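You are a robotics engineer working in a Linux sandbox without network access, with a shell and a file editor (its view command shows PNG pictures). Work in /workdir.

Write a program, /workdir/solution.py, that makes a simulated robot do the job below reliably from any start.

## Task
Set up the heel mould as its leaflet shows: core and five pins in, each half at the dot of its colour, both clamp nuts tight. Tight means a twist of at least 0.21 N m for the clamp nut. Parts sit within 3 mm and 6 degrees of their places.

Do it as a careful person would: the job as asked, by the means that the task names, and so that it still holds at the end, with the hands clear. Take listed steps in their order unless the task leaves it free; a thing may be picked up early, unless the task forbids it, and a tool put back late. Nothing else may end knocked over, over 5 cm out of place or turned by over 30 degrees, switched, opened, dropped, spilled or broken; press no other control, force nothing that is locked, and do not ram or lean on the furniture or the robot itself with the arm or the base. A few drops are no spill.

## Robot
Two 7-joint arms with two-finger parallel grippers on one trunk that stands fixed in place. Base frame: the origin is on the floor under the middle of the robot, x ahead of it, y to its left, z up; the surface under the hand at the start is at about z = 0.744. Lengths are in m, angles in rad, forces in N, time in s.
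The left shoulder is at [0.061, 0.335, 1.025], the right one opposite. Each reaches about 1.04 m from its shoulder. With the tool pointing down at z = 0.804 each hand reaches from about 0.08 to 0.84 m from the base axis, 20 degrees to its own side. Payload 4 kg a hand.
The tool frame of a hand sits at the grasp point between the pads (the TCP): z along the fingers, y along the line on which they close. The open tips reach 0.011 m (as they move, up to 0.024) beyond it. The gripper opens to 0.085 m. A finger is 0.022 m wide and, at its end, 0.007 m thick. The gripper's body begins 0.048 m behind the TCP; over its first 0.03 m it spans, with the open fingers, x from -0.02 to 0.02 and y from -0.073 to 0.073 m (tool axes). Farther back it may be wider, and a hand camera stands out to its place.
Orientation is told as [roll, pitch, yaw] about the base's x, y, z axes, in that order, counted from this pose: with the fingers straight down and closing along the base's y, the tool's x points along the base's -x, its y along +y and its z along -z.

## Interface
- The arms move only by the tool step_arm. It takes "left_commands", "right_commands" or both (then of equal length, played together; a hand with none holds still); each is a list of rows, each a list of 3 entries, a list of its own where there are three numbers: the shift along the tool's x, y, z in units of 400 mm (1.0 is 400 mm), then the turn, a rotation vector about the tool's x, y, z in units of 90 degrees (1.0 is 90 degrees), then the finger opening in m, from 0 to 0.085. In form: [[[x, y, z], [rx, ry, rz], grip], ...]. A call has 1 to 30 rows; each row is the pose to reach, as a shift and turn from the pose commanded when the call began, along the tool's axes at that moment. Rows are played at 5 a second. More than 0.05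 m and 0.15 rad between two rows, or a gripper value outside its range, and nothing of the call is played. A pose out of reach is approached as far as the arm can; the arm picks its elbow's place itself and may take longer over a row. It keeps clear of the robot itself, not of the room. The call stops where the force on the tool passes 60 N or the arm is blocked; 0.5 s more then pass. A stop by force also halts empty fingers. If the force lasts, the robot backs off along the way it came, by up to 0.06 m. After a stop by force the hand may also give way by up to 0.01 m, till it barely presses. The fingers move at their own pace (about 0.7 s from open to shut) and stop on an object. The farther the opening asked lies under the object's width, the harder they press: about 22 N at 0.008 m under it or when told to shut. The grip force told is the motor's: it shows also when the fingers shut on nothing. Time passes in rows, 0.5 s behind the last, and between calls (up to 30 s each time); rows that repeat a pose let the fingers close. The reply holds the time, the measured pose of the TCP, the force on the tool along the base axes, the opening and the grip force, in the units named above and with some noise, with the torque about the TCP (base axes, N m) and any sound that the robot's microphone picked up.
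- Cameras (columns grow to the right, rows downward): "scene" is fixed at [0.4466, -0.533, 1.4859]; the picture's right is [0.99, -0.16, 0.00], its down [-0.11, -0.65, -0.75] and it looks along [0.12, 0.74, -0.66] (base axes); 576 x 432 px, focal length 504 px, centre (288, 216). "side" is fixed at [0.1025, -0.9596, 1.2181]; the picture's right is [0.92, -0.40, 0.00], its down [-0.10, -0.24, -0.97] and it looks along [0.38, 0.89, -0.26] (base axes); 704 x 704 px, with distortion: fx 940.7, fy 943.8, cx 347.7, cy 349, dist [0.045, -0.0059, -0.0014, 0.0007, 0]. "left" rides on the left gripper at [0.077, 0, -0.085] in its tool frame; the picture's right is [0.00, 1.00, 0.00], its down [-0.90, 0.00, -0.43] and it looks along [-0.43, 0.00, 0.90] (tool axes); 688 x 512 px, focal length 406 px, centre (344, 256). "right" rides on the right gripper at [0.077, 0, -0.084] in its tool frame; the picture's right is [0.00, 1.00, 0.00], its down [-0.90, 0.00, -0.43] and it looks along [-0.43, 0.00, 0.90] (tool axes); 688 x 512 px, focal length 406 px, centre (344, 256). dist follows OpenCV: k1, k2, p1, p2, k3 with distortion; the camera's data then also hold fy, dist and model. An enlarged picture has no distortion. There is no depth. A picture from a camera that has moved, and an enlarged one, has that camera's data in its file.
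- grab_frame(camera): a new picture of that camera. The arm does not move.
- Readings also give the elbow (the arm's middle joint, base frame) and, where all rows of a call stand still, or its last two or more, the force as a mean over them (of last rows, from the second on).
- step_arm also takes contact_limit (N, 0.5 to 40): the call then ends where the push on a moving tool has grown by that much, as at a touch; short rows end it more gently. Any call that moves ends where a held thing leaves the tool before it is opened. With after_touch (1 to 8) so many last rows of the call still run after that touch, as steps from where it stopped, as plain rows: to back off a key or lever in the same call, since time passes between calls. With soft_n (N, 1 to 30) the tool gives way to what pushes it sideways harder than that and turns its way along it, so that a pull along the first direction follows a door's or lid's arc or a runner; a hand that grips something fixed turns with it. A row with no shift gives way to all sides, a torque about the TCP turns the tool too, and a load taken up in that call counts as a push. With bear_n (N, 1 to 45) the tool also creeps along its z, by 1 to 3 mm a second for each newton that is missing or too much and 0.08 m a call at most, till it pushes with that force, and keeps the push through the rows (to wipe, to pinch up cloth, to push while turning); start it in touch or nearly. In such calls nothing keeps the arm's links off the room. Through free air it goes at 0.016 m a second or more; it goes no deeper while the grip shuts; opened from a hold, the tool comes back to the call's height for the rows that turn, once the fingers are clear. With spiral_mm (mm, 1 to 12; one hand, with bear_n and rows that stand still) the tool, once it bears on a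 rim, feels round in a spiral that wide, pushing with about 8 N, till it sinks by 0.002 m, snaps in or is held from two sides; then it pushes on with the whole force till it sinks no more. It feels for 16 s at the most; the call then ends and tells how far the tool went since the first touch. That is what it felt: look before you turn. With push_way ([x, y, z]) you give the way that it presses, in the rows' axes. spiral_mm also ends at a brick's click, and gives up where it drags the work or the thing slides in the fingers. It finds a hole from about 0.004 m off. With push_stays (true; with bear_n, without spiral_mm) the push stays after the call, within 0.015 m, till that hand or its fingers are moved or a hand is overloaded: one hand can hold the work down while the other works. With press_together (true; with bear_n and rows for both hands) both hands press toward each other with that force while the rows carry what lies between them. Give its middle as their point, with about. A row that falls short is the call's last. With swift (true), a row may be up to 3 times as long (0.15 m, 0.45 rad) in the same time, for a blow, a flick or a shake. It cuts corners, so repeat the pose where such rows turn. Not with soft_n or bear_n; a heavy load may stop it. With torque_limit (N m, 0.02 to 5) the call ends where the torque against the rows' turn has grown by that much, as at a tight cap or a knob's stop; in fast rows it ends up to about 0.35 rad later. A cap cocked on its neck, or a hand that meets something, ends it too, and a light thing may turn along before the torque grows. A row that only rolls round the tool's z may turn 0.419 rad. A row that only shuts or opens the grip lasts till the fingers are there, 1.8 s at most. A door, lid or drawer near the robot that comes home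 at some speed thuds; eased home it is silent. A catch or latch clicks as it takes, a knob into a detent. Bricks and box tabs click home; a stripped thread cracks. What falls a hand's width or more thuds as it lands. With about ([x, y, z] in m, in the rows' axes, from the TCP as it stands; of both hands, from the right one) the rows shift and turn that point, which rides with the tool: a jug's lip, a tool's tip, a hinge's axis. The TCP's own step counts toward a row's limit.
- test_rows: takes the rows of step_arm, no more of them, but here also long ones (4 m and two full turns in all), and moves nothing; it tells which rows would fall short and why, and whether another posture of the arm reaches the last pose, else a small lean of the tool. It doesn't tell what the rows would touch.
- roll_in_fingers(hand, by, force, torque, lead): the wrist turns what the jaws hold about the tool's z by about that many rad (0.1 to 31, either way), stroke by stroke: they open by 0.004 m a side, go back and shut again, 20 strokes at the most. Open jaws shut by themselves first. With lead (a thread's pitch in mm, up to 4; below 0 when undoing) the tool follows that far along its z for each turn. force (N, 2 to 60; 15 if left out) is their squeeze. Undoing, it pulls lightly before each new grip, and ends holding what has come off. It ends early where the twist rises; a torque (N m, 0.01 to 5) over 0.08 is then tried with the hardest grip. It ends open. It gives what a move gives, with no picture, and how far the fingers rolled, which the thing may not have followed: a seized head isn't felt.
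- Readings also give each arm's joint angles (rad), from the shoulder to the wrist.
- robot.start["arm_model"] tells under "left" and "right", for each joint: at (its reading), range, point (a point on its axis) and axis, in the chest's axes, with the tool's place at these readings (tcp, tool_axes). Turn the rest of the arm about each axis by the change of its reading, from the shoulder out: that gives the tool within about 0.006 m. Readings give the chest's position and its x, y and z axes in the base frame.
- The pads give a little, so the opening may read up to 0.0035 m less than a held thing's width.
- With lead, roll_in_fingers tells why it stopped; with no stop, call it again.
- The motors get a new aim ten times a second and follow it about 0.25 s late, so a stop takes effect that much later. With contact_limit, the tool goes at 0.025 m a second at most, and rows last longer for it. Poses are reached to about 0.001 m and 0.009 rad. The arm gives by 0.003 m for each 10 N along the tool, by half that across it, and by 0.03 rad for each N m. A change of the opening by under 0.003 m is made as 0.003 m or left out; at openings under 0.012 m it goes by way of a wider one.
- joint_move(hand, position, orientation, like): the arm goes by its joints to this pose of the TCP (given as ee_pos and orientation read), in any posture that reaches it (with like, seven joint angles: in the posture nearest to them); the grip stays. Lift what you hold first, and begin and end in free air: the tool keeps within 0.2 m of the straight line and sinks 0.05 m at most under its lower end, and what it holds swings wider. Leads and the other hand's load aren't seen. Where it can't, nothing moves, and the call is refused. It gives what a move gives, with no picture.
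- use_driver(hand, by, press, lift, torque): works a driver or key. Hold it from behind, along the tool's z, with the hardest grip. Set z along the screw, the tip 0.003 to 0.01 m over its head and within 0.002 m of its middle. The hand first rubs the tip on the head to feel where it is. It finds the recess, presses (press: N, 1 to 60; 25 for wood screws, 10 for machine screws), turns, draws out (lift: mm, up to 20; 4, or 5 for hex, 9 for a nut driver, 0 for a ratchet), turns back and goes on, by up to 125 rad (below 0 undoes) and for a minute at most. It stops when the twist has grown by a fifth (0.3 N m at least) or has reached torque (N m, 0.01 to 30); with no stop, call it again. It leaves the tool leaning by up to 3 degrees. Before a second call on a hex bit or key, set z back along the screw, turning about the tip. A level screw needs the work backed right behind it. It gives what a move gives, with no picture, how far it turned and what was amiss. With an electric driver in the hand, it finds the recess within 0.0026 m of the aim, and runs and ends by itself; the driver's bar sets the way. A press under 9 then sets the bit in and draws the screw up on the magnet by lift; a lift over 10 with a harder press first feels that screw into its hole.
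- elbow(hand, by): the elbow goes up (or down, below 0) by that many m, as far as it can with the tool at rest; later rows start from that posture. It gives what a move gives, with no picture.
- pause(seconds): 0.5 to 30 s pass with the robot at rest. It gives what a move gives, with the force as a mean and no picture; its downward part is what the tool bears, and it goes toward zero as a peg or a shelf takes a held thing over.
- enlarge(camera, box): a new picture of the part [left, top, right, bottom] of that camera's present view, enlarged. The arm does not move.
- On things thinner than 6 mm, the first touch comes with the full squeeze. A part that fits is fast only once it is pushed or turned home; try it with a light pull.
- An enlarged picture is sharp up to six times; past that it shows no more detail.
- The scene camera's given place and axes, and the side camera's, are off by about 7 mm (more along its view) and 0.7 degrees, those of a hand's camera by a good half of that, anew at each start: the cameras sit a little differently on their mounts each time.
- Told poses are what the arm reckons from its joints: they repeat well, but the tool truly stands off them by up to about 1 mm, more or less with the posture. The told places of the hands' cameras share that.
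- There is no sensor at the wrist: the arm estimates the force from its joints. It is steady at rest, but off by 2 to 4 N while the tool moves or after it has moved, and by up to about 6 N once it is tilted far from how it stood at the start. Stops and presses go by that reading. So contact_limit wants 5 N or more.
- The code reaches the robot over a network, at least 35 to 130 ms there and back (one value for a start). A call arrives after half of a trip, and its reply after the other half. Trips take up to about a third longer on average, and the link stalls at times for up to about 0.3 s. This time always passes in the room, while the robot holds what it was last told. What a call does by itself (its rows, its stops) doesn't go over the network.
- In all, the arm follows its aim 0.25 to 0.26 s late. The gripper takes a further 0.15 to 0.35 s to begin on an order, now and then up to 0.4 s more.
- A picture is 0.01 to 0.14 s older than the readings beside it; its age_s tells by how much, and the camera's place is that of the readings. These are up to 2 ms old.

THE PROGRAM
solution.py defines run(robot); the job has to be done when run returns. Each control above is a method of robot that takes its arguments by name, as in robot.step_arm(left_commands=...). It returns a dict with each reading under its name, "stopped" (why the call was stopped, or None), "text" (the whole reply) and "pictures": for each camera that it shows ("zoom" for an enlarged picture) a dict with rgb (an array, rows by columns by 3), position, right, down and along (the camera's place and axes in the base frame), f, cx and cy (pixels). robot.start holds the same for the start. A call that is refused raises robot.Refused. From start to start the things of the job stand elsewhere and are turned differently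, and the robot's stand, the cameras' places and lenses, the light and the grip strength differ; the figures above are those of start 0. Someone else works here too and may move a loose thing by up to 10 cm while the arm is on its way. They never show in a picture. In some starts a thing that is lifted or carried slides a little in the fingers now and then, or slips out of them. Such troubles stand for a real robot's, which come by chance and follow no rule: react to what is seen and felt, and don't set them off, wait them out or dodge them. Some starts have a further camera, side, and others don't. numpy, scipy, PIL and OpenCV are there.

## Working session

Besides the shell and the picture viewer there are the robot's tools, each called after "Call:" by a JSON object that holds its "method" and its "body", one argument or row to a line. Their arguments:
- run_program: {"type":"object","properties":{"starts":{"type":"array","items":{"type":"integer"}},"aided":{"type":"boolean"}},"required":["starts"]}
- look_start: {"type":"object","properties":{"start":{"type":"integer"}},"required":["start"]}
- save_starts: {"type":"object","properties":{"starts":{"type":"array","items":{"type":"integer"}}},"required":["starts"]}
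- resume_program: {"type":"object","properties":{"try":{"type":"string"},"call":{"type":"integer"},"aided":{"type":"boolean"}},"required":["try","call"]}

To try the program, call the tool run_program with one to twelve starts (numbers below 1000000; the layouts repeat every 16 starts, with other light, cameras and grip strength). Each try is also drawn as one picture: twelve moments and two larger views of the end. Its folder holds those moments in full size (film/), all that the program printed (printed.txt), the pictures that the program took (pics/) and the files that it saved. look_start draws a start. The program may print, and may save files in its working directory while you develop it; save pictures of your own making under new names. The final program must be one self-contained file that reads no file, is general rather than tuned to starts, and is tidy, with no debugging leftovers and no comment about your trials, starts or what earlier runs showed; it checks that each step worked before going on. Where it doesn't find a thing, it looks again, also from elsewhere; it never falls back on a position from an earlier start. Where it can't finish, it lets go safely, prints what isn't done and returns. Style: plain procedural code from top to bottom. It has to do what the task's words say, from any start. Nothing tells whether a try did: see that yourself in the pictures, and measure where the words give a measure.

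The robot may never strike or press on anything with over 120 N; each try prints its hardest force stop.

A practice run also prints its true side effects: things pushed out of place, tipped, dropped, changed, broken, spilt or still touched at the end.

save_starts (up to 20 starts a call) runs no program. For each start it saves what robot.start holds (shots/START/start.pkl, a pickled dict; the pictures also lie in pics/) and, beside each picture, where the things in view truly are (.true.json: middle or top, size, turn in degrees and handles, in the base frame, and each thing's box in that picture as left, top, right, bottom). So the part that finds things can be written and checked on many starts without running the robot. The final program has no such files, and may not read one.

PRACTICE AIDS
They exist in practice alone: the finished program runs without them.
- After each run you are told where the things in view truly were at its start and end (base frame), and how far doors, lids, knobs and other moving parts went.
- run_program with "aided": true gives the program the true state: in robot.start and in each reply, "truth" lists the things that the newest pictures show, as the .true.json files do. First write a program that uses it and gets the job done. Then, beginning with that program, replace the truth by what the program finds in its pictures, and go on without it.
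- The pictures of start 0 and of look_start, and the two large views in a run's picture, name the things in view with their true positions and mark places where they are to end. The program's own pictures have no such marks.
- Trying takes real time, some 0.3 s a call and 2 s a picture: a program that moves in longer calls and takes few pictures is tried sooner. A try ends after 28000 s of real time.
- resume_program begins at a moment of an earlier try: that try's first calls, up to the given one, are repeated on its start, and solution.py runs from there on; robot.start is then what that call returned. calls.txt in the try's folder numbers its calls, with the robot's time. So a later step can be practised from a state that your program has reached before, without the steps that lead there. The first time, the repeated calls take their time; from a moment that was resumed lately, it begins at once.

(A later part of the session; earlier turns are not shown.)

```bash
cd /workdir && cat src/e_plan.py
```

```text
# ---------------------------------------------------------------- choosing a grip

HOVER = 0.055
CLEARANCE = 9 * MM


def opening_for(hold):
    return hold.width + CLEARANCE


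def lean_of(hold):
    return np.arccos(np.clip(-hold.tool[2, 2], -1, 1))


def effort(job, arm, tool, rise):
    """The cost of having the tool at a pose and of rising from it; infinite where the arm can't."""
    out = outward(job, arm, apply(tool, np.array([[0, 0, 0], [0, 0, -WRIST_TO_TCP]])))
    if abs(tool[2, 1]) > 0.55 or tool[2, 2] > -0.2 or out.min() < -0.15 or out.max() > STATION_END - 0.06:
        return np.inf
    watched_from = (np.cos(112 * DEG), -arm.side * np.sin(112 * DEG))
    return (strain(arm, tool) + strain(arm, raised(tool, rise)) + np.arccos(-tool[2, 2].clip(-1, 1)) / (20 * DEG)
            + 10 * max(out[1] - 0.35, 0) + 10 * abs(tool[2, 1])
            + 0.3 * (tool[:2, 0] @ watched_from) ** 2 + 0.15 * (1 - arm.side * tool[1, 0]))


def crowding(job, points, tool, opening):
    """The cost of having the gripper this near to the points, open and as it closes; infinite where it would touch."""
    boxes = gripper_boxes(opening)
    boxes[:3, 0, 1] -= CLEARANCE / 2
    boxes[3:6, 1, 1] += CLEARANCE / 2
    bottom = lowest(tool, boxes[:6])
    if bottom < job.floor + 0.4 * MM or lowest(tool, boxes[6:]) < job.floor + 8 * MM:
        return np.inf
    room = gaps(points[points[:, 2] > bottom - 0.4 * MM], tool, boxes)
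    room = min(room[:6].min(), room[6:].min() / 3)
    return 5 * max(1 - room / (5 * MM), 0) ** 2 if room > 0.8 * MM else np.inf


def around(job, points, spot):
    """Those of the points that a hand at work on the spot could meet."""
    return points[length(points[:, :2] - spot[:2]) < 0.15 + 2 * (points[:, 2] - job.floor)]


def stances(job, thing, pose, grips, rise, points):
    """For each (arm, hold) grip, the (cost, twin pose) of the best way to stand with the part at a pose."""
    points, poses, found = around(job, points, pose[:3, 3]), twins(thing.shape, pose), []
    for arm, hold in grips:
        best = (np.inf, None)
        for cost, twin in ranked((effort(job, arm, twin @ hold.tool, rise), twin) for twin in poses)[::-1]:
            if cost < best[0]:
                cost += crowding(job, points, twin @ hold.tool, opening_for(hold))
                best = (cost, twin) if cost < best[0] else best
        found.append(best)
    return found


def rests(job, thing, points):
    """Poses in which a part can be put down: at a few roomy spots before the mould, a pin also in the rack.

    Gives (rank, pose); the lower the rank, the nearer the part is to standing upright.
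    """
    room = cKDTree(points[:, :2]).query(job.room[:, :2])[0] - thing.shape.radius
    merit = np.minimum(room, 0.07) - 0.2 * length(job.room[:, :2] - job.base.pose[:2, 3] * (0.7, 0.5))
    spots = []
    for spot in job.room[np.argsort(-merit)][np.sort(-merit) < 0.2 - merit.max()]:
        if len(spots) < 4 and all(length(spot - other) > 0.08 for other in spots):
            spots.append(spot)
    seats = [(0, raised(seat, 6.5 * MM)) for seat in rack_seats(job) if thing.name == "pin"]
    return seats + [(rank, shifted(resting(thing.shape, tilt, yaw), spot)) for spot in spots
                    for rank, tilt in enumerate(tumbled(thing.shape).tilts)
                    for yaw in yaws_of(thing.shape, tilt, 30 * DEG)]


def leeway(thing):
    """Poses that will do for gripping a part, its own first; a lying pin can be caught a little beside or askew."""
    if not is_lying_pin(thing):
        return [thing.pose]
    middle, side = middle_of(thing), unit(np.cross(UP, thing.pose[:3, 2]))
    return [pose_of(middle + aside * MM * side, turn * 5 * DEG * UP) @ shifted(thing.pose, -middle)
            for aside, turn in nearest_first(3, 3)]


def plan(job, thing, step):
    """The next move for a part: straight to its place, or else to a spot where it can be gripped anew, or None.

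    Grips that were tried on it before count as dearer, so that one that fails isn't repeated for ever.
    """
    points = obstacles(job, thing)
    grips = [(arm, hold) for arm in job.arms for hold in thing.shape.holds]
    for pose in leeway(thing):
        taking = [(cost + 0.5 * thing.tried.count(i), twin)
                  for i, (cost, twin) in enumerate(stances(job, thing, pose, grips, HOVER, points))]
        if ranked(taking)[-1][0] < np.inf:
            break
    else:
        return None
    rise = step.path[0][2, 3] - step.path[-1][2, 3] + 0.01
    placing = stances(job, thing, step.host.pose @ step.path[-1], grips, rise, points)
    lead_in = step.host.pose @ step.path[0] @ inverse(step.host.pose @ step.path[-1])
    placing = [(np.inf if end is None or lean_of(hold) > step.lean else cost + strain(arm, lead_in @ end @ hold.tool), end)
               for (cost, end), (arm, hold) in zip(placing, grips)]
    moves = [Record(cost=taking[i][0] + cost, grip=i, end=end, final=True) for i, (cost, end) in enumerate(placing)]
    if min(move.cost for move in moves) > 5:
        firsts, lasts = ([i for i, (cost, _) in enumerate(found) if cost < np.inf] for found in (taking, placing))
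        for rank, rest in rests(job, thing, points):
            onward = stances(job, thing, rest, [grips[i] for i in lasts], HOVER, points)
            onward = min([40] + [cost + placing[i][0] for i, (cost, _) in zip(lasts, onward)])
            ends = stances(job, thing, rest, [grips[i] for i in firsts], HOVER, points)
            moves += [Record(cost=2 + 3 * rank + taking[i][0] + cost + onward, grip=i, end=end, final=False)
                      for i, (cost, end) in zip(firsts, ends)]
    move = min(moves, key=lambda move: move.cost)
    if move.cost == np.inf:
        return None
    thing.tried.append(move.grip)
    (move.arm, move.hold), move.start = grips[move.grip], taking[move.grip][1]
    return move


def plan_drag(job, thing, will_do):
    """How to draw a thing, with the shut fingertips on it, to the nearest pose that will do.

    Gives the arm, its pose on the thing and the displacements on the way, or None.
    The rack takes its pins along; a pin that is drawn sideways soon rolls off.
    """
    moving = [thing] + [pin for pin in named(job, "pin") if thing is job.rack and not pin.seated]
    heights, skin = height_map(job, *moving), apply(thing.pose, thing.shape.skin)
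    spot = skin[np.argmax(3 * skin[:, 2] - length((skin - skin.mean(0))[:, :2]))]
    at_first, later = (around(job, obstacles(job, *left_out), spot) for left_out in ([thing], moving))
    way = thing.pose[:2, 2 if abs(thing.pose[2, 2]) < 0.5 else 0]
    heading = yawed(np.arctan2(way[1], way[0]))

    def cost_of(arm, tool, points):
        return effort(job, arm, tool, HOVER) + crowding(job, points, tool, 0)

    tips = [shifted(heading, spot) @ pose_of((6 * MM * x, 5 * MM * y, 0)) for x, y in nearest_first(3, 1)]
    tips = [tip for tip in tips if length(skin - tip[:3, 3]).min() < 5.5 * MM]
    touches = [(cost_of(arm, tip @ hold.tool, at_first) + length(tip[:3, 3] - spot) / 0.005, arm, tip @ hold.tool)
               for arm, tip, hold in product(job.arms, tips, holds_at(0, 0, 0, 0, (0, 12, 30), range(0, 360, 15)))]
    touches = [touch for touch in ranked(touches)[-150:] if touch[0] < np.inf]
    for x, y, turn in nearest_first(6, 1 if thing.name == "pin" else 6, 3 * (thing is not job.rack))[1:]:
        shift = apply(heading, 0.012 * np.array([x, y, 0]))
        sweep = [pose_of(spot + share * shift, share * turn * 20 * DEG * UP) @ pose_of(-spot)
                 for share in np.linspace(0, 1, 5)]
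        overlaps = [(sample(heights, cell_of(apply(move, skin))) > skin[:, 2] + 2 * MM).sum() for move in sweep]
        if touches and max(overlaps) <= 1.3 * overlaps[0] and will_do(sweep[-1] @ thing.pose):
            cost, arm, tool = ranked((cost + sum(cost_of(arm, pose, later) for pose in sweep[2::2] @ tool), arm, tool)
                                     for cost, arm, tool in touches)[-1]
            if cost < np.inf:
                return arm, tool, sweep
    return None
```

```bash
cd /workdir && cat src/f_handle.py
```

```text
# ---------------------------------------------------------------- handling the parts

THREAD_PITCH = 1.25 * MM
NUT_GAP = 0.6 * MM
TIGHT, TWIST = 0.21, 0.35


def reach_down(job, arm, tool, further=0.0):
    """Lower the open fingers around a thing, or further, to touch what it lies on. Tells whether they got there."""
    follow(job, arm, [raised(tool, HOVER - 0.015), raised(tool, -further)], 0.004, contact_limit=TOUCH)
    return arm.tool[2, 3] < tool[2, 3] + 2.5 * MM


def lift_off(job, arm):
    follow(job, arm, [raised(arm.aim, 0.02), within_reach(arm, raised(arm.aim, HOVER))], 0.012)


def pick(job, thing, move):
    arm, hold, thing.pose = move.arm, move.hold, move.start
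    make_way(job, arm, thing.pose[:3, 3])
    set_fingers(job, arm, opening_for(hold))
    travel(job, arm, raised(thing.pose @ hold.tool, HOVER))
    if (thing.name != "pin" or thing.pose[2, 2] > 0.9) and not confirm(job, arm, thing):
        raise Trouble(f"the {thing.name} isn't where it was")
    if reach_down(job, arm, thing.pose @ hold.tool, is_lying_pin(thing) * (2 * MM + 15 * MM * abs(thing.pose[2, 2]))):
        set_fingers(job, arm, 0.0)
    if not -min(4 * MM, hold.width / 2) < arm.width - hold.width < 3 * MM:
        set_fingers(job, arm, opening_for(hold))
        lift_off(job, arm)
        lose(thing, "wasn't caught by the fingers")
    along_pads = (inverse(thing.pose @ hold.tool) @ arm.tool)[:3, 3] * (1, 0, 1)
    arm.load, arm.grip, arm.gripped = thing, hold, arm.width
    arm.hold = hold.tool @ pose_of(along_pads)
    forget(thing)
    follow(job, arm, [raised(arm.aim, 0.03)], 0.008)


def let_go(job, arm):
    unload(arm)
    set_fingers(job, arm, arm.gripped + CLEARANCE)
    lift_off(job, arm)


def measure_load(job, arm):
    """See how the part really sits in the fingers; it may have slid or swung between them."""
    thing, pose = arm.load, held_pose(arm)
    views = views_of_mould(job, apply(pose, thing.shape.middle), thing.shape.radius)
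    pads = views[HANDS.index(arm.hand)].tool @ pose_of((0, 0, tip_reach(arm.width) - 5 * MM))
    pose = shifted(pose, -pads[:3, 1] * (inverse(pads) @ pose @ arm.grip.tool)[1, 3])
    guesses = [pads @ pose_of((4 * MM * x, 0, 4 * MM * z), (0, 8 * DEG * turn, 0)) @ inverse(pads) @ pose
               for x, z, turn in nearest_first(1, 1, 2)]
    score, pose = best_fit(views, thing.shape, guesses, bodies(job),
                           [2 * MM, 0.4 * MM, 2 * MM, 0.01, 0.05, 0.02], 2.5 * MM, pads)
    if score > LIKELY:
        arm.hold = inverse(pose) @ arm.tool


def steer(job, arm, target):
    """Bring the load to a pose as closely as the arm's small steps allow."""
    for _ in range(4):
        follow(job, arm, [target @ arm.hold], 0.003, contact_limit=TOUCH)
        if length((held_pose(arm) - target)[:2, 3]) < 0.6 * MM:
            return


def lower(job, arm, path):
    """Lead the load through the poses till it bears on something. Gives how far it stays above the last."""
    follow(job, arm, [pose @ arm.hold for pose in path], 0.0015, contact_limit=TOUCH)
    return held_pose(arm)[2, 3] - path[-1][2, 3]


def put_in(job, arm, path):
    """Carry the load to the start of a path, lead it to the end and let go."""
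    make_way(job, arm)
    travel(job, arm, raised(path[0], 0.012) @ arm.hold)
    for aside in (0, 0, 1.2 * MM, -1.2 * MM):
        measure_load(job, arm)
        arm.hold = arm.hold @ pose_of((aside, 0, 0))
        steer(job, arm, path[0])
        if lower(job, arm, path[1:]) < 2 * MM:
            let_go(job, arm)
            return
        follow(job, arm, [raised(arm.aim, (path[0] - held_pose(arm))[2, 3] + 0.006)], 0.005)
    raise Trouble(f"the {arm.load.name} won't go in")


def left_at(job, thing, pose):
    """Note about where a thing was left. It is measured anew before it is gripped again, a lying pin at once."""
    thing.pose = pose
    lying, middle = is_lying_pin(thing), middle_of(thing)
    forget(thing)
    if lying:
        trace_pin(job, thing, middle, pose[:3, 2])


def set_down(job, arm, rest):
    """Put the load on the bench, or a pin in the rack."""
    thing = arm.load
    if thing.name == "pin" and abs(rest[2, 2]) > 0.9:
        put_in(job, arm, [raised(rest, 7 * MM), rest])
    else:
        make_way(job, arm, rest[:3, 3])
        travel(job, arm, raised(rest, 0.02) @ arm.hold)
        lower(job, arm, [raised(rest, -MM)])
        let_go(job, arm)
    left_at(job, thing, rest)


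def put_aside(job, arm):
    """Put the load down where it rests well, or failing that the way it hangs."""
    thing, points, hold = arm.load, obstacles(job), Record(tool=arm.hold, width=arm.gripped)
    choices = [rest for rank, rest in rests(job, thing, points) if rank == 0]
    cost, rest = ranked(stances(job, thing, rest, [(arm, hold)], HOVER, points)[0] for rest in choices)[-1]
    if cost == np.inf:
        rest = shifted(held_pose(arm), (choices[-1] - held_pose(arm))[:3, 3])
        rest = raised(rest, job.floor - lowest(rest @ arm.hold, swept_boxes(arm)))
    set_down(job, arm, rest)


def press(job, arm, point):
    """Push a part home with the shut fingertips, till its top is at the point."""
    set_fingers(job, arm, 0.0)
    tips = apply(arm.aim, np.array([-np.clip(0.05 * arm.aim[2, 0], -7 * MM, 7 * MM), 2 * MM, tip_reach(0)]))
    tool = shifted(arm.aim, point - tips)
    follow(job, arm, [raised(tool, 0.04), raised(tool, 0.015)], 0.005, contact_limit=TOUCH)
    follow(job, arm, [raised(tool, -0.005)], 0.002, contact_limit=TOUCH)
    lift_off(job, arm)


def drag(job, thing, will_do):
    """Draw a thing over the bench to a pose that will do. Tells whether there was a way."""
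    way = plan_drag(job, thing, will_do)
    if way is None:
        return False
    arm, tool, sweep = way
    make_way(job, arm, tool[:3, 3])
    set_fingers(job, arm, 0.0)
    travel(job, arm, raised(tool, HOVER))
    if reach_down(job, arm, tool, 3 * MM):
        follow(job, arm, [arm.aim] * 3 + [move @ arm.aim for move in sweep], 0.004,
               bear_n=TOUCH, push_way=(-arm.aim[2, :3]).tolist())
    lift_off(job, arm)
    left_at(job, thing, sweep[-1] @ thing.pose)
    return True


def make_room(job, thing):
    """Draw a part that can't be gripped into the open, or else a loose neighbour a little away from it."""
    points, grips = obstacles(job, thing), list(product(job.arms, thing.shape.holds))
    if drag(job, thing, lambda pose: ranked(stances(job, thing, pose, grips, HOVER, points))[-1][0] < 3.5):
        return
    tree = cKDTree(apply(thing.pose, thing.shape.skin))

    def gap(other, pose):
        return tree.query(apply(pose, other.shape.skin))[0].min()

    for near, other in ranked((gap(other, other.pose), other) for other in loose_things(job))[::-1]:
        if other is not thing and near < 0.03 and other.nudges < 2 and drag(
                job, other, lambda pose: close_to(pose, other.pose, 0.018, DEG) and gap(other, pose) > near + 0.008):
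            other.nudges += 1
            forget(thing)
            return
    lose(thing, "is out of the fingers' reach")


def is_over(thing, goal, height):
    """Whether a part sits square over its place, and no higher above it than this."""
    shift = middle_of(thing) - apply(goal, thing.shape.middle)
    nearest = min(twins(thing.shape, thing.pose), key=lambda twin: length(turn_between(goal, twin)))
    turn = length(turn_between(goal, nearest)[:3 if thing.shape.turns in (1, 2) else 2])
    return length(shift[:2]) < 2.4 * MM and -3 * MM < shift[2] < height and turn < 5.3 * DEG


def bring(job, step, goal):
    """Make one move with a part: to its place, or to a spot from where it can be taken there."""
    thing = step.thing
    move = plan(job, thing, step)
    if move is None:
        make_room(job, thing)
        return
    pick(job, thing, move)
    if not move.final:
        set_down(job, move.arm, move.end)
        return
    twist = inverse(step.host.pose @ step.path[-1]) @ move.end
    put_in(job, move.arm, [step.host.pose @ pose @ twist for pose in step.path])
    if thing.name == "pin" or not (inspect(job, thing, goal) and is_over(thing, goal, step.height)):
        spot = apply(goal @ twist, np.r_[move.hold.spot, 0])
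        press(job, move.arm, np.r_[spot[:2], apply(goal, thing.shape.corners)[:, 2].max()])
        if not inspect(job, thing, goal):
            lose(thing, "isn't at its place")


def turn_nut(job, nut, goal, angle):
    """Come down on a nut that is on its stud, turn it by an angle or till it is tight, and look at it.

    Gives the twist that it has borne, if that stopped the turning.
    """
    holds = [hold for hold in nut.shape.holds if lean_of(hold) < DEG]
    upright = raised(goal, nut.pose[2, 3] - goal[2, 3]) @ yawed(turn_between(goal, nut.pose)[2])
    ways = [(arm, twin @ hold.tool) for arm in job.arms for twin in twins(nut.shape, upright) for hold in holds]
    arm, tool = min(ways, key=lambda way: effort(job, *way, HOVER) + length((way[0].tool - way[1])[:3, 3]))
    make_way(job, arm)
    set_fingers(job, arm, opening_for(holds[0]))
    travel(job, arm, raised(tool, HOVER))
    if not reach_down(job, arm, tool):
        raise Trouble("something is in the fingers' way at a clamp nut")
    stopped = ""
    while angle > 1.5 and not stopped:
        reply = take_readings(arm, job.robot.roll_in_fingers(hand=arm.hand, by=float(min(angle, 31)), torque=TWIST,
                                                             lead=THREAD_PITCH / MM))
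        angle, stopped = angle - max(reply["fingers rolled"], 1.0), reply["stopped"] or ""
    lift_off(job, arm)
    if not inspect(job, nut, goal):
        lose(nut, "isn't on its stud")
    told = re.search(r"([0-9.]+) N m", stopped)
    return float(told[1]) if told else TWIST * ("torque asked" in stopped)


def run_down(job, nut, goal):
    """Screw a nut down to just over the top plate; tightened alone, it would lever the plate up."""
    for _ in range(5):
        gap = nut.pose[2, 3] - goal[2, 3]
        if gap < 2 * NUT_GAP:
            return
        turn_nut(job, nut, goal, 2 * np.pi * min(gap - NUT_GAP, 0.8 * gap) / THREAD_PITCH)
    raise Trouble("a clamp nut won't run down its stud")


def tighten(job, nut, goal):
    """Twist a nut hard. Tells whether it sat on the top plate and bore the twist without turning."""
    if nut.pose is None:
        seek(job, nut, goal)
    before = nut.pose
    twist = turn_nut(job, nut, goal, 12)
    stayed = any(close_to(before, twin, MM, 8 * DEG) for twin in twins(nut.shape, nut.pose))
    return twist > 1.2 * TIGHT and stayed and is_over(nut, goal, 2.4 * MM)
```

```bash
cd /workdir && cat src/g_job.py
```

```text
# ---------------------------------------------------------------- the job

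def thing_of(name):
    return Record(name=name, shape=SHAPES[name], pose=None, score=0.0, last_pose=None,
                  seated=name == "base plate", tried=[], nudges=0)


def job_of(robot):
    things = [thing_of(name) for name in [*SHAPES, "clamp nut"] + ["pin"] * 4]
    job = Record(robot=robot, arms=[arm_of(robot.start, hand) for hand in HANDS], things=things,
                 floor=BENCH_HEIGHT, clutter=np.zeros((0, 3)), room=np.zeros((0, 3)))
    job.base, job.rack = named(job, "base plate") + named(job, "pin rack")
    return job


def step_of(name, host, place, way):
    """place: (x, y, z) on the host. way: the part's way in, as rows of x and y from its place, z and pitch."""
    path = [pose_of(MM * np.array([place[0] + x, place[1] + y, z]), (0, pitch * DEG, 0)) for x, y, z, pitch in way]
    return Record(name=name, host=host, goal=pose_of(MM * np.array(place)), path=path, thing=None,
                  height=MM * (10 if name == "clamp nut" else 1.5),
                  lean=DEG * {"clamp nut": 1, "sprue bush": 91}.get(name, 31))


def straight(start, end):
    return [(0, 0, start, 0), (0, 0, end, 0)]


def leaflet(base, top):
    """The steps in their order. The core goes in round end first, the halves slide in from where there is room."""
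    return [step_of("core", base, (0, 0, -12),
                    [(-1.5, 0, 5, 10), (-1.5, 0, -0.8, 10), (0.6, 0, -0.8, 10), (0.5, 0, -3.5, 0), (0, 0, -12, 0)]),
            *[step_of("pin", base, (*hole, -12), straight(2.5, -4.5)) for hole in PIN_HOLES],
            step_of("chase frame", base, (0, 0, 0), straight(56.5, 0)),
            step_of("red half", base, (0, 0, 0), [(0, 1.2, 21, 0), (0, 1.2, 8, 0), (0, -0.8, 3, 0), (0, -0.8, 0, 0)]),
            step_of("blue half", base, (0, 0, 0), [(0, 2, 28.5, 0), (0, 2, 22, 0), (0, 0.1, 17, 0), (0, 0.1, 0, 0)]),
            step_of("top plate", base, (0, 0, 26), straight(56.5, 26)),
            step_of("sprue bush", top, (0, 0, 0.5), straight(16.5, 3)),
            *[step_of("clamp nut", base, (*stud, 40), straight(56.5, 48)) for stud in STUDS]]


def get_bearings(job):
    """Find the base plate, learn how the cameras sit, and map the bench."""
    for arm in job.arms:
        untwist(job, arm)
    find_base(job)
    poses = []
    for arm in job.arms:
        make_way(job, arm, job.base.pose[:3, 3] - (0, 0.12 * arm.side, 0))
        poses.append(calibrate(job, arm))
    job.base.pose = between(*poses, 0.5)
    job.floor = job.base.pose[2, 3] - PLATE_HEIGHT
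    survey(job)
    for pin, seat in zip(named(job, "pin"), rack_seats(job)):
        pin.pose = seat
    return True


def fit_part(job, step):
    """Take a step further. Tells whether its part has been seen to sit at its place."""
    thing = step.thing = next(thing for thing in named(job, step.name) if not thing.seated)
    goal = step.host.pose @ step.goal
    if thing.pose is None:
        seek(job, thing, goal)
    if not is_over(thing, goal, step.height):
        bring(job, step, goal)
    if thing.pose is not None and is_over(thing, goal, step.height):
        if thing.name == "clamp nut":
            run_down(job, thing, goal)
        thing.seated = True
    return thing.seated


def clamp(job, steps):
    """Tighten the nuts in turn. Tells whether neither gave any more."""
    return all([tighten(job, step.thing, step.host.pose @ step.goal) for step in steps[::-1]])


def empty_hands(job):
    for arm in job.arms:
        if arm.load is not None:
            put_aside(job, arm)


def withdraw(job):
    """Take both hands away from the work, the lower one first."""
    if job.base.pose is not None:
        for arm in sorted(job.arms, key=lambda arm: arm.tool[2, 3]):
            stand_by(job, arm)
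    return True


def persist(job, task, *details):
    """Repeat a task, with empty hands each time, till it tells that it is done or seems hopeless."""
    for _ in range(16):
        try:
            empty_hands(job)
            if task(job, *details):
                return True
        except (Trouble, job.robot.Refused) as trouble:
            print(f"Setback: {trouble}.")
    return False


def run(robot):
    job = job_of(robot)
    steps = leaflet(job.base, *named(job, "top plate"))
    tasks = [("finding the parts", get_bearings), *[(step.name, fit_part, step) for step in steps],
             ("tightening the nuts", clamp, steps[-2:])]
    while tasks and persist(job, *tasks[0][1:]):
        tasks.pop(0)
    if not persist(job, withdraw):
        tasks.append(("clearing the hands", withdraw))
    print("Not done: " + ", ".join(task[0] for task in tasks) + "." if tasks else "The heel mould is set up.")
```

```bash
cd /workdir && cat src/d_sight.py
```

```text
# ---------------------------------------------------------------- finding things

BENCH_HEIGHT = 0.744
STATION_END = 0.55
CELL = 5 * MM


def look(job, arm, point=None, radius=0.0):
    """A view from the arm's camera, enlarged to show that radius around a point if one is given."""
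    if point is not None:
        camera = Record(pose=arm.tool @ arm.mount @ arm.correction, f=arm.f, centre=arm.size / 2)
        share = max(2 * radius / pixel_size(camera, point) / arm.size[1], 1 / 6)
        if share < 0.9:
            size = np.rint(share * arm.size)
            corner = np.clip(np.rint(project(camera, point) - size / 2), 0, arm.size - size)
            reply = job.robot.enlarge(camera=arm.hand, box=[int(v) for v in (*corner, *(corner + size))])
            return view_of(reply["pictures"]["zoom"], arm, arm.width)
    return view_of(job.robot.grab_frame(camera=arm.hand)["pictures"][arm.hand], arm, arm.width)


def overhead(arm, point, way, distance=0.42, slant=0.0):
    """A pose from which the camera looks down on a point; it rides on the outer side if way is 1."""
    return within_reach(arm, gazing(arm, point, distance, way * arm.side * 90 * DEG, slant))


def find_base(job):
    """Look for the base plate from where the hands are, then from over the bench."""
    moves = [(arm, arm.tool) for arm in job.arms]
    moves += [(arm, overhead(arm, (x, arm.tool[1, 3], job.floor), -1)) for x in (0.6, 0.45) for arm in job.arms]
    for arm, pose in moves:
        approach(job, arm, pose)
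        for score, found in detect(look(job, arm), job.base.shape, job.floor, [], 0.01)[:1]:
            if score > LIKELY:
                job.base.pose = found
                return
    raise Trouble("the base plate is nowhere to be seen")


def calibrate(job, arm):
    """Look at the base plate from all round, to learn how the camera truly sits on the hand."""
    shape, centre = job.base.shape, job.base.pose[:3, 3]
    home = np.arctan2(*(arm.shoulder - centre)[1::-1])
    marks = MM * np.array([(x, y, 0) for x in (-95, 95) for y in (-65, 65)] + [(x, y, 54) for x, y in STUDS])
    sightings, spread = [], [0.01] * 3 + [0.02] * 3
    for bearing, aside, back in ((-50, 0, 28), (-135, -18, 5), (135, 0, -8), (50, 18, 5)):
        lean = yawed(home) @ pose_of(turn=(aside * DEG, back * DEG, 0))
        approach(job, arm, within_reach(arm, pose_of(centre) @ lean
                                      @ gazing(arm, (0, 0, 0), 0.29, bearing * DEG, 15 * DEG, -10 * DEG)))
        view = look(job, arm)
        starts = (slide(view, shape, raised(job.base.pose, 0.012 * z), [], 0.04)[1] for z, in nearest_first(2))
        score, pose = best_fit([view], shape, (fit([view], shape, start, [], spread, 6 * MM) for start in starts),
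                               [], spread, 2 * MM)
        if score > LIKELY:
            sightings.append((view, project(view, apply(pose, marks))))
    if len(sightings) < 3:
        raise Trouble(f"the {arm.hand} camera can't make out the base plate")

    def unpacked(values):
        return pose_of(values[:3], values[3:6]), job.base.pose @ pose_of(values[6:9], values[9] * UP)

    def misfit(values):
        correction, base = unpacked(values)
        for view, _ in sightings:
            view.pose = view.told @ correction
        return np.concatenate([(project(view, apply(base, marks)) - pixels).ravel() for view, pixels in sightings]
                              + [30 * values[:6]])

    arm.correction, base = unpacked(least_squares(misfit, np.zeros(10), loss="soft_l1", x_scale=0.01).x)
    return base


def notice(job, arm, view, things):
    """Look for the things in the arm's present view, enlarging whatever may be one of them."""
    for thing in things:
        shape, others = thing.shape if thing.last_pose is None else tumbled(thing.shape), bodies(job, thing)
        for score, pose in detect(view, shape, job.floor, others)[:3]:
            if thing.score < SURE and score > max(0.25, thing.score - 0.25):
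                spot = apply(pose, shape.anchor[0])
                score, pose = match(look(job, arm, spot, 2 * shape.radius), shape, spot, job.floor, others)
                if score > max(thing.score, LIKELY):
                    thing.score, thing.pose = score, pose


def bench_grid(height):
    x, y = np.mgrid[0.2:1.1:CELL, -0.7:0.7:CELL]
    return np.stack([x, y, np.full_like(x, height)], axis=-1)


def clutter_in(job, views):
    """Points over whatever else stands on the bench.

    Small things are taken as 5 cm high, large ones as rising steeply away from the robot, like the leaflet.
    """
    grid = bench_grid(job.floor)
    bare, known = np.zeros((2, *grid.shape[:2]), bool)
    for view in views:
        pixels = project(view, grid)
        seen = in_picture(view, pixels) & ~sample(grown(silhouette(view, [(view.fingers, view.tool)]), 8), pixels)
        bare |= seen & sample(cv2.medianBlur(mask_of(view, "bench").astype(np.uint8), 7) > 0, pixels)
        known |= seen & sample(grown(silhouette(view, bodies(job)), 2), pixels)
    covered = ~bare & ~known & (np.cumsum(bare, axis=0) > 4)
    covered = cv2.morphologyEx(covered.astype(np.uint8), cv2.MORPH_OPEN, disc(3))
    _, labels, figures, _ = cv2.connectedComponentsWithStats(covered)
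    large = (covered > 0) & (figures[labels, cv2.CC_STAT_AREA] * CELL ** 2 > 0.02)
    ramp = np.minimum(1.9 * CELL * np.cumsum(np.cumsum(large, axis=0) > 0, axis=0), 0.3)
    heights = np.maximum(ramp, 0.05 * ((covered > 0) & ~large))
    tops = (grid + heights[..., None] * UP)[:, ::2][(heights[:, ::2] > 0) & (heights[:, ::2] < 0.3)]
    ends = grid[::3][abs(abs(outward(job, job.arms[0], grid[::3])) - STATION_END) < CELL / 2]
    walls = [ends + height * UP for height in np.arange(0, 0.5, 0.02)]
    return np.vstack([tops, *walls]), grid[~grown(~bare & ~known, 6)]


def missing(job, score=LIKELY):
    """The things to look for on the bench, apart from the pins, which are too small to be told by their edges."""
    return [thing for thing in job.things if not thing.seated and thing.score < score and thing.name != "pin"]


def visit(job, station):
    """The view from one of the stations over the bench. The first one is kept as well, to tell changes by."""
    make_way(job, station.arm)
    approach(job, station.arm, station.pose)
    set_fingers(job, station.arm, FULL_OPENING)
    station.views[1:] = [look(job, station.arm)]
    return station.views[-1]


def survey(job):
    """Go over the whole bench with both cameras, for the parts and for whatever else stands there."""
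    job.stations = []
    for arm in job.arms[::-1]:
        for ahead, out, way in ((0.1, 0.08, -1), (-0.04, 0.06, -1), (-0.02, 0.25, -1), (-0.02, 0.3, 1)):
            point = job.base.pose[:3, 3] + (ahead, arm.side * out, -PLATE_HEIGHT)
            job.stations.append(Record(arm=arm, point=point, pose=overhead(arm, point, way), views=[]))
            notice(job, arm, visit(job, job.stations[-1]), missing(job, SURE))
    job.clutter, job.room = clutter_in(job, [station.views[0] for station in job.stations])


def rack_seats(job):
    """The poses of pins in those holes of the rack in which none is known to stand."""
    seats = [job.rack.pose @ pose_of(MM * np.r_[hole, 5]) for hole in RACK_HOLES if job.rack.pose is not None]
    pins = [pose for shape, pose in bodies(job) if shape is SHAPES["pin"]]
    return [seat for seat in seats if all(length((pin - seat)[:3, 3]) > 5 * MM for pin in pins)]


def fingers_in(views):
    return [(view.fingers, view.tool) for view in views]


def views_of_mould(job, point, radius):
    """Both cameras' views of a place at the mould, each set right by the base plate that it shows."""
    views = [look(job, arm, point, 0.085) for arm in job.arms]
    loads = [(arm.load.shape, held_pose(arm)) for arm in job.arms if arm.load is not None]
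    others = bodies(job, job.base) + fingers_in(views) + loads
    for i, arm in enumerate(job.arms):
        sight = (job.base.pose - views[i].pose)[:3, 3]
        seen, axes = job.base.pose, shifted(views[i].pose, sight)
        for span in (0.014 * length(sight), 2 * MM):
            seen = fit([views[i]], job.base.shape, seen, others, [span, span, 0.7 * MM] + [0.001] * 3, span, axes)
        if radius < 0.03:
            views[i] = look(job, arm, point, radius + 0.015)
        views[i].pose, views[i].tool = job.base.pose @ inverse(seen) @ [views[i].pose, views[i].tool]
    return views


def joint_rating(views, shape, pose, others):
    scores, shares = np.transpose([rating(view, shape, pose, others) for view in views])
    return scores @ shares / max(shares.sum(), 0.3)


def nearest_first(*limits):
    """All rows of whole numbers within these limits either way, the smallest first."""
    return sorted(product(*(range(-limit, limit + 1) for limit in limits)), key=length)


def best_fit(views, shape, guesses, others, spread, span, axes=None):
    """The (score, pose) of the fit from the first guess, unless that is in doubt and another is clearly better."""
    found, others = [], others + fingers_in(views)
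    for guess in guesses:
        pose = fit(views, shape, guess, others, spread, span, axes)
        found.append((joint_rating(views, shape, pose, others), pose))
        if found[-1][0] > SURE + 0.1 * (len(found) > 1):
            break
    return max(found, key=lambda entry: entry[0] + 0.08 * (entry is found[0]))


def inspect(job, thing, place):
    """Look for a part at a place on the mould or in the rack, or a little above it. Tells whether it is there."""
    views = views_of_mould(job, apply(place, thing.shape.middle), thing.shape.radius)
    tip = 2 * MM / thing.shape.radius
    if thing.name == "clamp nut":
        guesses = [raised(place, height * MM) @ yawed(turn * DEG)
                   for height in range(0, 10, 2) for turn in range(0, 51, 13)]
    else:
        guesses = [raised(place, 2 * MM * z) @ pose_of(turn=(tip * x, tip * y, 0))
                   for x, y, z in nearest_first(1, 2 if thing.shape.turns else 1, 4) if z >= 0]
    score, pose = best_fit(views, thing.shape, guesses, bodies(job, thing), [MM] * 3 + [max(0.02, 0.4 * tip)] * 2 + [0.04], 1.5 * MM)
    if score > LIKELY:
        thing.score, thing.pose = score, pose
    return score > LIKELY


def confirm(job, arm, thing):
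    """Measure a thing's place anew, as it may have been moved. Tells whether it is still there."""
    view = look(job, arm, middle_of(thing), thing.shape.radius + 0.02)
    guesses = [shifted(thing.pose, (2.5 * MM * x, 2.5 * MM * y, 0)) for x, y in nearest_first(1, 1)]
    spread = level_spread(thing.shape, tilt=1e-4 if abs(thing.pose[2, :3]).max() > 0.998 else 0.05)
    thing.score, pose = best_fit([view], thing.shape, guesses, bodies(job, thing), spread, 2.5 * MM)
    if thing.score > LIKELY:
        thing.pose = pose
    else:
        forget(thing)
    return thing.pose is not None


def look_down(job, point, distance, slant=0.0):
    """Bring a camera over a point. Gives its arm."""
    arm = max(job.arms, key=lambda arm: outward(job, arm, point))
    way = 1 if outward(job, arm, point) > 0.25 else -1
    make_way(job, arm)
    approach(job, arm, overhead(arm, np.r_[point[:2], job.floor], way, distance, slant))
    set_fingers(job, arm, FULL_OPENING)
    return arm


def loose_things(job):
    return [thing for thing in job.things if not thing.seated and thing.pose is not None and thing.name != "pin"]


def look_around(job, point):
    """Look down on a place: check the loose things round it, and look for all that are missing."""
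    arm = look_down(job, point, 0.42, 20 * DEG)
    for thing in loose_things(job):
        if length((middle_of(thing) - point)[:2]) < 0.1 + thing.shape.radius / 2:
            confirm(job, arm, thing)
    notice(job, arm, look(job, arm), missing(job))


def comb_bench(job, thing, point):
    """Visit the stations, those near the point first, till the thing is found."""
    for station in sorted(job.stations, key=lambda station: (-outward(job, station.arm, point),
                                                             length(station.point - point))):
        if thing.score < GOOD:
            notice(job, station.arm, visit(job, station), [thing])


def count_pins(job):
    """See which holes of the rack still hold a pin."""
    pins = [pin for pin in named(job, "pin") if not pin.seated]
    for pin in pins:
        forget(pin)
    for arm in job.arms:
        stand_by(job, arm)
    for seat in rack_seats(job):
        if pins and inspect(job, pins[-1], seat):
            pins.pop()


def height_map(job, *left_out):
    """The height of whatever else is known to stand on the bench, in cells of 2 mm."""
    heights = np.full((800, 700), job.floor, np.float32)
    points = obstacles(job, *left_out)
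    columns, rows = np.clip(np.rint(cell_of(points)), 0, (699, 799)).astype(int).T
    np.maximum.at(heights, (rows, columns), points[:, 2])
    return cv2.erode(cv2.dilate(heights, None), None)


def cell_of(points):
    return (points[..., :2] + (0, 0.8)) / (2 * MM)


def settled(heights, shape, pose):
    """The pose in which a part comes to lie if it is let down here, or None if it would tumble on."""
    for _ in range(3):
        middle, points = apply(pose, shape.middle), apply(pose, shape.skin[shape.normals @ pose[2, :3] < -0.4])
        depths = np.c_[(points - middle)[:, :2], sample(heights, cell_of(points)) - points[:, 2]]
        planes = ConvexHull(np.vstack([depths, -UP]), qhull_options="QJ").equations
        planes = planes[planes[:, 2] > 1e-3]
        plane = planes[np.argmax(planes[:, 3] / planes[:, 2])]
        if plane[2] < 0.7:
            return None
        turn = np.cross(UP, plane[:3])
        pose = pose_of(middle - plane[3] / plane[2] * UP, turn) @ shifted(pose, -middle)
        if length(turn) < 0.03:
            break
    return pose


def find_lodged(job, thing, views, centre):
    """Try the part as it would settle at each spot round the centre, and keep what the views bear out best."""
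    shape, heights, others = tumbled(thing.shape), height_map(job, thing), bodies(job, thing)
    coloured = grown(mask_of(views[0], shape.colour), 0.012 / pixel_size(views[0], centre))
    trials = [pose for tilt in shape.tilts for pose in trial_poses(shape, tilt) if shape.radius < 0.06
              or any(close_to(pose, twin, np.inf, 60 * DEG) for twin in twins(shape, thing.last_pose))]

    def nudged(pose, span):
        pose = settled(heights, shape, pose)
        if pose is None:
            return 0.0, None
        return slide(views[0], shape, pose, bodies_near(others, pose[:3, 3], shape.radius + 0.01), span)

    spots = [centre + (0.016 * x, 0.016 * y, 0) for x, y in nearest_first(6, 6) if np.hypot(x, y) < 6.4]
    guesses = [nudged(shifted(pose, spot), 0.009) for spot in spots for pose in trials
               if sample(coloured, project(views[0], apply(pose, shape.corners) + spot)).mean() > 0.9]
    guesses = ranked(nudged(pose, 0.004) for likeness, pose in ranked(guesses)[:200] if likeness > 0)[:50]
    spread, span = [3 * MM] * 3 + [0.05, 0.05, 0.1], 2 * MM + 2 * grain_of(shape)
    for pose in [pose for likeness, pose in guesses if likeness > 0]:
        score, pose = best_fit(views, shape, [pose], others, spread, span)
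        score *= colouring(views[0], shape, pose, others)
        if score > max(thing.score, LIKELY):
            thing.score, thing.pose = score, pose


def find_fallen(job, thing, point):
    """Look from three sides for a part that may have come down on other things, near a point."""
    centre = np.r_[point[:2], job.floor + 0.02]
    arm, radius = look_down(job, centre, 0.42), 0.09 + thing.shape.radius
    views, home = [look(job, arm, centre, radius)], np.arctan2(*(arm.shoulder - centre)[1::-1])
    for bearing in (home - 65 * DEG, home + 65 * DEG):
        approach(job, arm, within_reach(arm, gazing(arm, centre, 0.34, bearing, 28 * DEG)))
        views.append(look(job, arm, centre, radius))
    find_lodged(job, thing, views, centre)


def pin_at(middle, way):
    """The pose of a pin whose top points that way."""
    turn = yawed(np.arctan2(way[1], way[0])) @ pose_of(turn=(0, np.arccos(way[2]), 0))
    return pose_of(middle) @ turn @ pose_of(-SHAPES["pin"].middle)


def trace_pin(job, pin, middle, way):
    """Measure a lying pin by the gleam along its back, which ends sharply at its foot and fades at its top."""
    view = look(job, look_down(job, middle, 0.27), middle, 0.03)
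    across, along = np.mgrid[-35:36, -140:141] * 0.2 * MM
    for turn in range(-15, 16):
        ahead = apply(yawed(turn * DEG), way)
        grid = middle + along[..., None] * ahead + across[..., None] * unit(np.cross(UP, ahead))
        strip = sample(view.image[..., 2], project(view, grid))
        ridge = np.maximum(strip - np.maximum(np.roll(strip, 8, axis=0), np.roll(strip, -8, axis=0)), 0)
        _, score, _, (x, y) = cv2.minMaxLoc(cv2.blur(ridge / (ridge + 20), (143, 3))[10:-10, 80:-80])
        if score > max(pin.score, GOOD):
            slopes = np.gradient(strip[y + 5:y + 16, x:x + 161].mean(axis=0))
            foot_first = slopes[:20].max() > -slopes[-20:].min()
            pin.score, pin.pose = score, pin_at(grid[y + 10, x + 80], ahead if foot_first else -ahead)


def now_and_then(job, station):
    """A station's latest picture, its first one laid over that, and the pixels free of fingers and moved parts."""
    first, view = station.views[0], station.views[-1]
    corners = np.float32(list(product(*zip((0, 0), view.size))))
    there = project(first, np.array([unproject(view, corner, job.floor + 0.01) for corner in corners]))
    then = cv2.warpPerspective(first.image, cv2.getPerspectiveTransform(np.float32(there), corners),
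                               view.size, flags=cv2.INTER_CUBIC, borderMode=cv2.BORDER_REPLICATE)
    moved = bodies(job, *[thing for thing in job.things if thing.last_pose is None], *missing(job, GOOD))
    return view.image, then, ~grown(silhouette(view, moved + fingers_in([view])), 3)


def greatest_change(job, shape):
    """The point where the stations newly show the most of a part's colour."""
    grid, evidence = bench_grid(job.floor + 0.025), 0
    for station in job.stations:
        view, (now, then, free) = station.views[-1], now_and_then(job, station)
        changed = length(now - then * np.median(now / (then + 1))) > 40
        pixels = project(view, grid)
        evidence += sample(changed & free & mask_of(view, shape.colour), pixels) & in_picture(view, pixels)
    x, y = cv2.minMaxLoc(cv2.GaussianBlur(np.float32(evidence), (0, 0), 0.5 * shape.radius / CELL))[3]
    return grid[y, x]


def streaks(job, station):
    """How much each pixel of a station's latest view newly shows something thin, from 0 to 1."""
    *images, free = now_and_then(job, station)
    now, then = (image - cv2.medianBlur(image.clip(0, 255).astype(np.uint8), 13) for image in images)
    change = np.min([length(now)] + [length(now - np.roll(then, shift, (0, 1))) for shift in nearest_first(1, 1)], 0)
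    return np.tanh(np.maximum(change - 5, 0) / 25) * free


def stray_lines(job, pin):
    """Lines of a pin's length that the stations newly show, as (score, middle, way), the plainest first."""
    views, marks = zip(*[(station.views[-1], streaks(job, station)) for station in job.stations])

    def evidence(points):
        pixels = [project(view, points) for view in views]
        return sum((sample(mark, spots) * in_picture(view, spots)).mean(axis=1)
                   * np.sqrt(length(spots[:, 0] - spots[:, -1]) / 30 + 0.15)
                   for view, mark, spots in zip(views, marks, pixels))

    heights = height_map(job, pin)
    rows, columns = np.indices(heights.shape).reshape(2, -1)
    feet = np.c_[2 * MM * columns, 2 * MM * rows - 0.8, heights.ravel() + 2 * MM]
    ways = np.array([(np.cos(yaw) * np.cos(rise), np.sin(yaw) * np.cos(rise), np.sin(rise))
                     for rise in np.arange(0, 91, 10) * DEG for yaw in np.arange(0, 360, 4) * DEG])
    lines, apart = [], []
    for foot in feet[np.argsort(-evidence(feet[:, None]))[:400]]:
        points = foot + ways[:, None] * np.linspace(0, 27 * MM, 14)[:, None]
        in_the_open = (points[..., 2] > sample(heights, cell_of(points))).mean(axis=1)
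        scores = evidence(points) * in_the_open ** 2 * (1 + 0.15 * (ways[:, 2] == 0))
        lines.append((scores.max(), points[scores.argmax()].mean(axis=0), ways[scores.argmax()]))
    for score, middle, way in ranked(lines):
        if all(length(middle - other) > 0.02 for _, other, _ in apart):
            apart.append((score, middle, way))
    return apart


def find_stray_pin(job, pin):
    """Go over the bench for a pin that has fallen. One that lies is checked from close by."""
    for station in job.stations:
        visit(job, station)
    for score, middle, way in stray_lines(job, pin)[:4]:
        if pin.pose is None and way[2] < 0.4 and score > 0.8:
            trace_pin(job, pin, middle, way)
        if pin.pose is None and score > 1.7:
            pin.score, pin.pose = LIKELY, pin_at(middle, way)


def seek(job, thing, goal):
    """Find a thing again: at its place, near where it was last, or anywhere on the bench."""
    last = apply(goal if thing.last_pose is None else thing.last_pose, thing.shape.middle)
    if thing.last_pose is not None and length((last - apply(goal, thing.shape.middle))[:2]) < 0.03:
        for arm in job.arms:
            stand_by(job, arm)
        if inspect(job, thing, goal):
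            return
    if thing.name == "pin":
        look_around(job, last if job.rack.pose is None else middle_of(job.rack))
        comb_bench(job, job.rack, last)
        count_pins(job)
        if thing.pose is None:
            find_stray_pin(job, thing)
    else:
        look_around(job, last)
        comb_bench(job, thing, last)
        if thing.score < GOOD and thing.last_pose is not None:
            find_fallen(job, thing, greatest_change(job, thing.shape))
            if thing.score < GOOD:
                find_fallen(job, thing, last)
    if thing.pose is None:
        job.things.sort(key=lambda other: other is thing)
        raise Trouble(f"the {thing.name} is nowhere to be seen")
```

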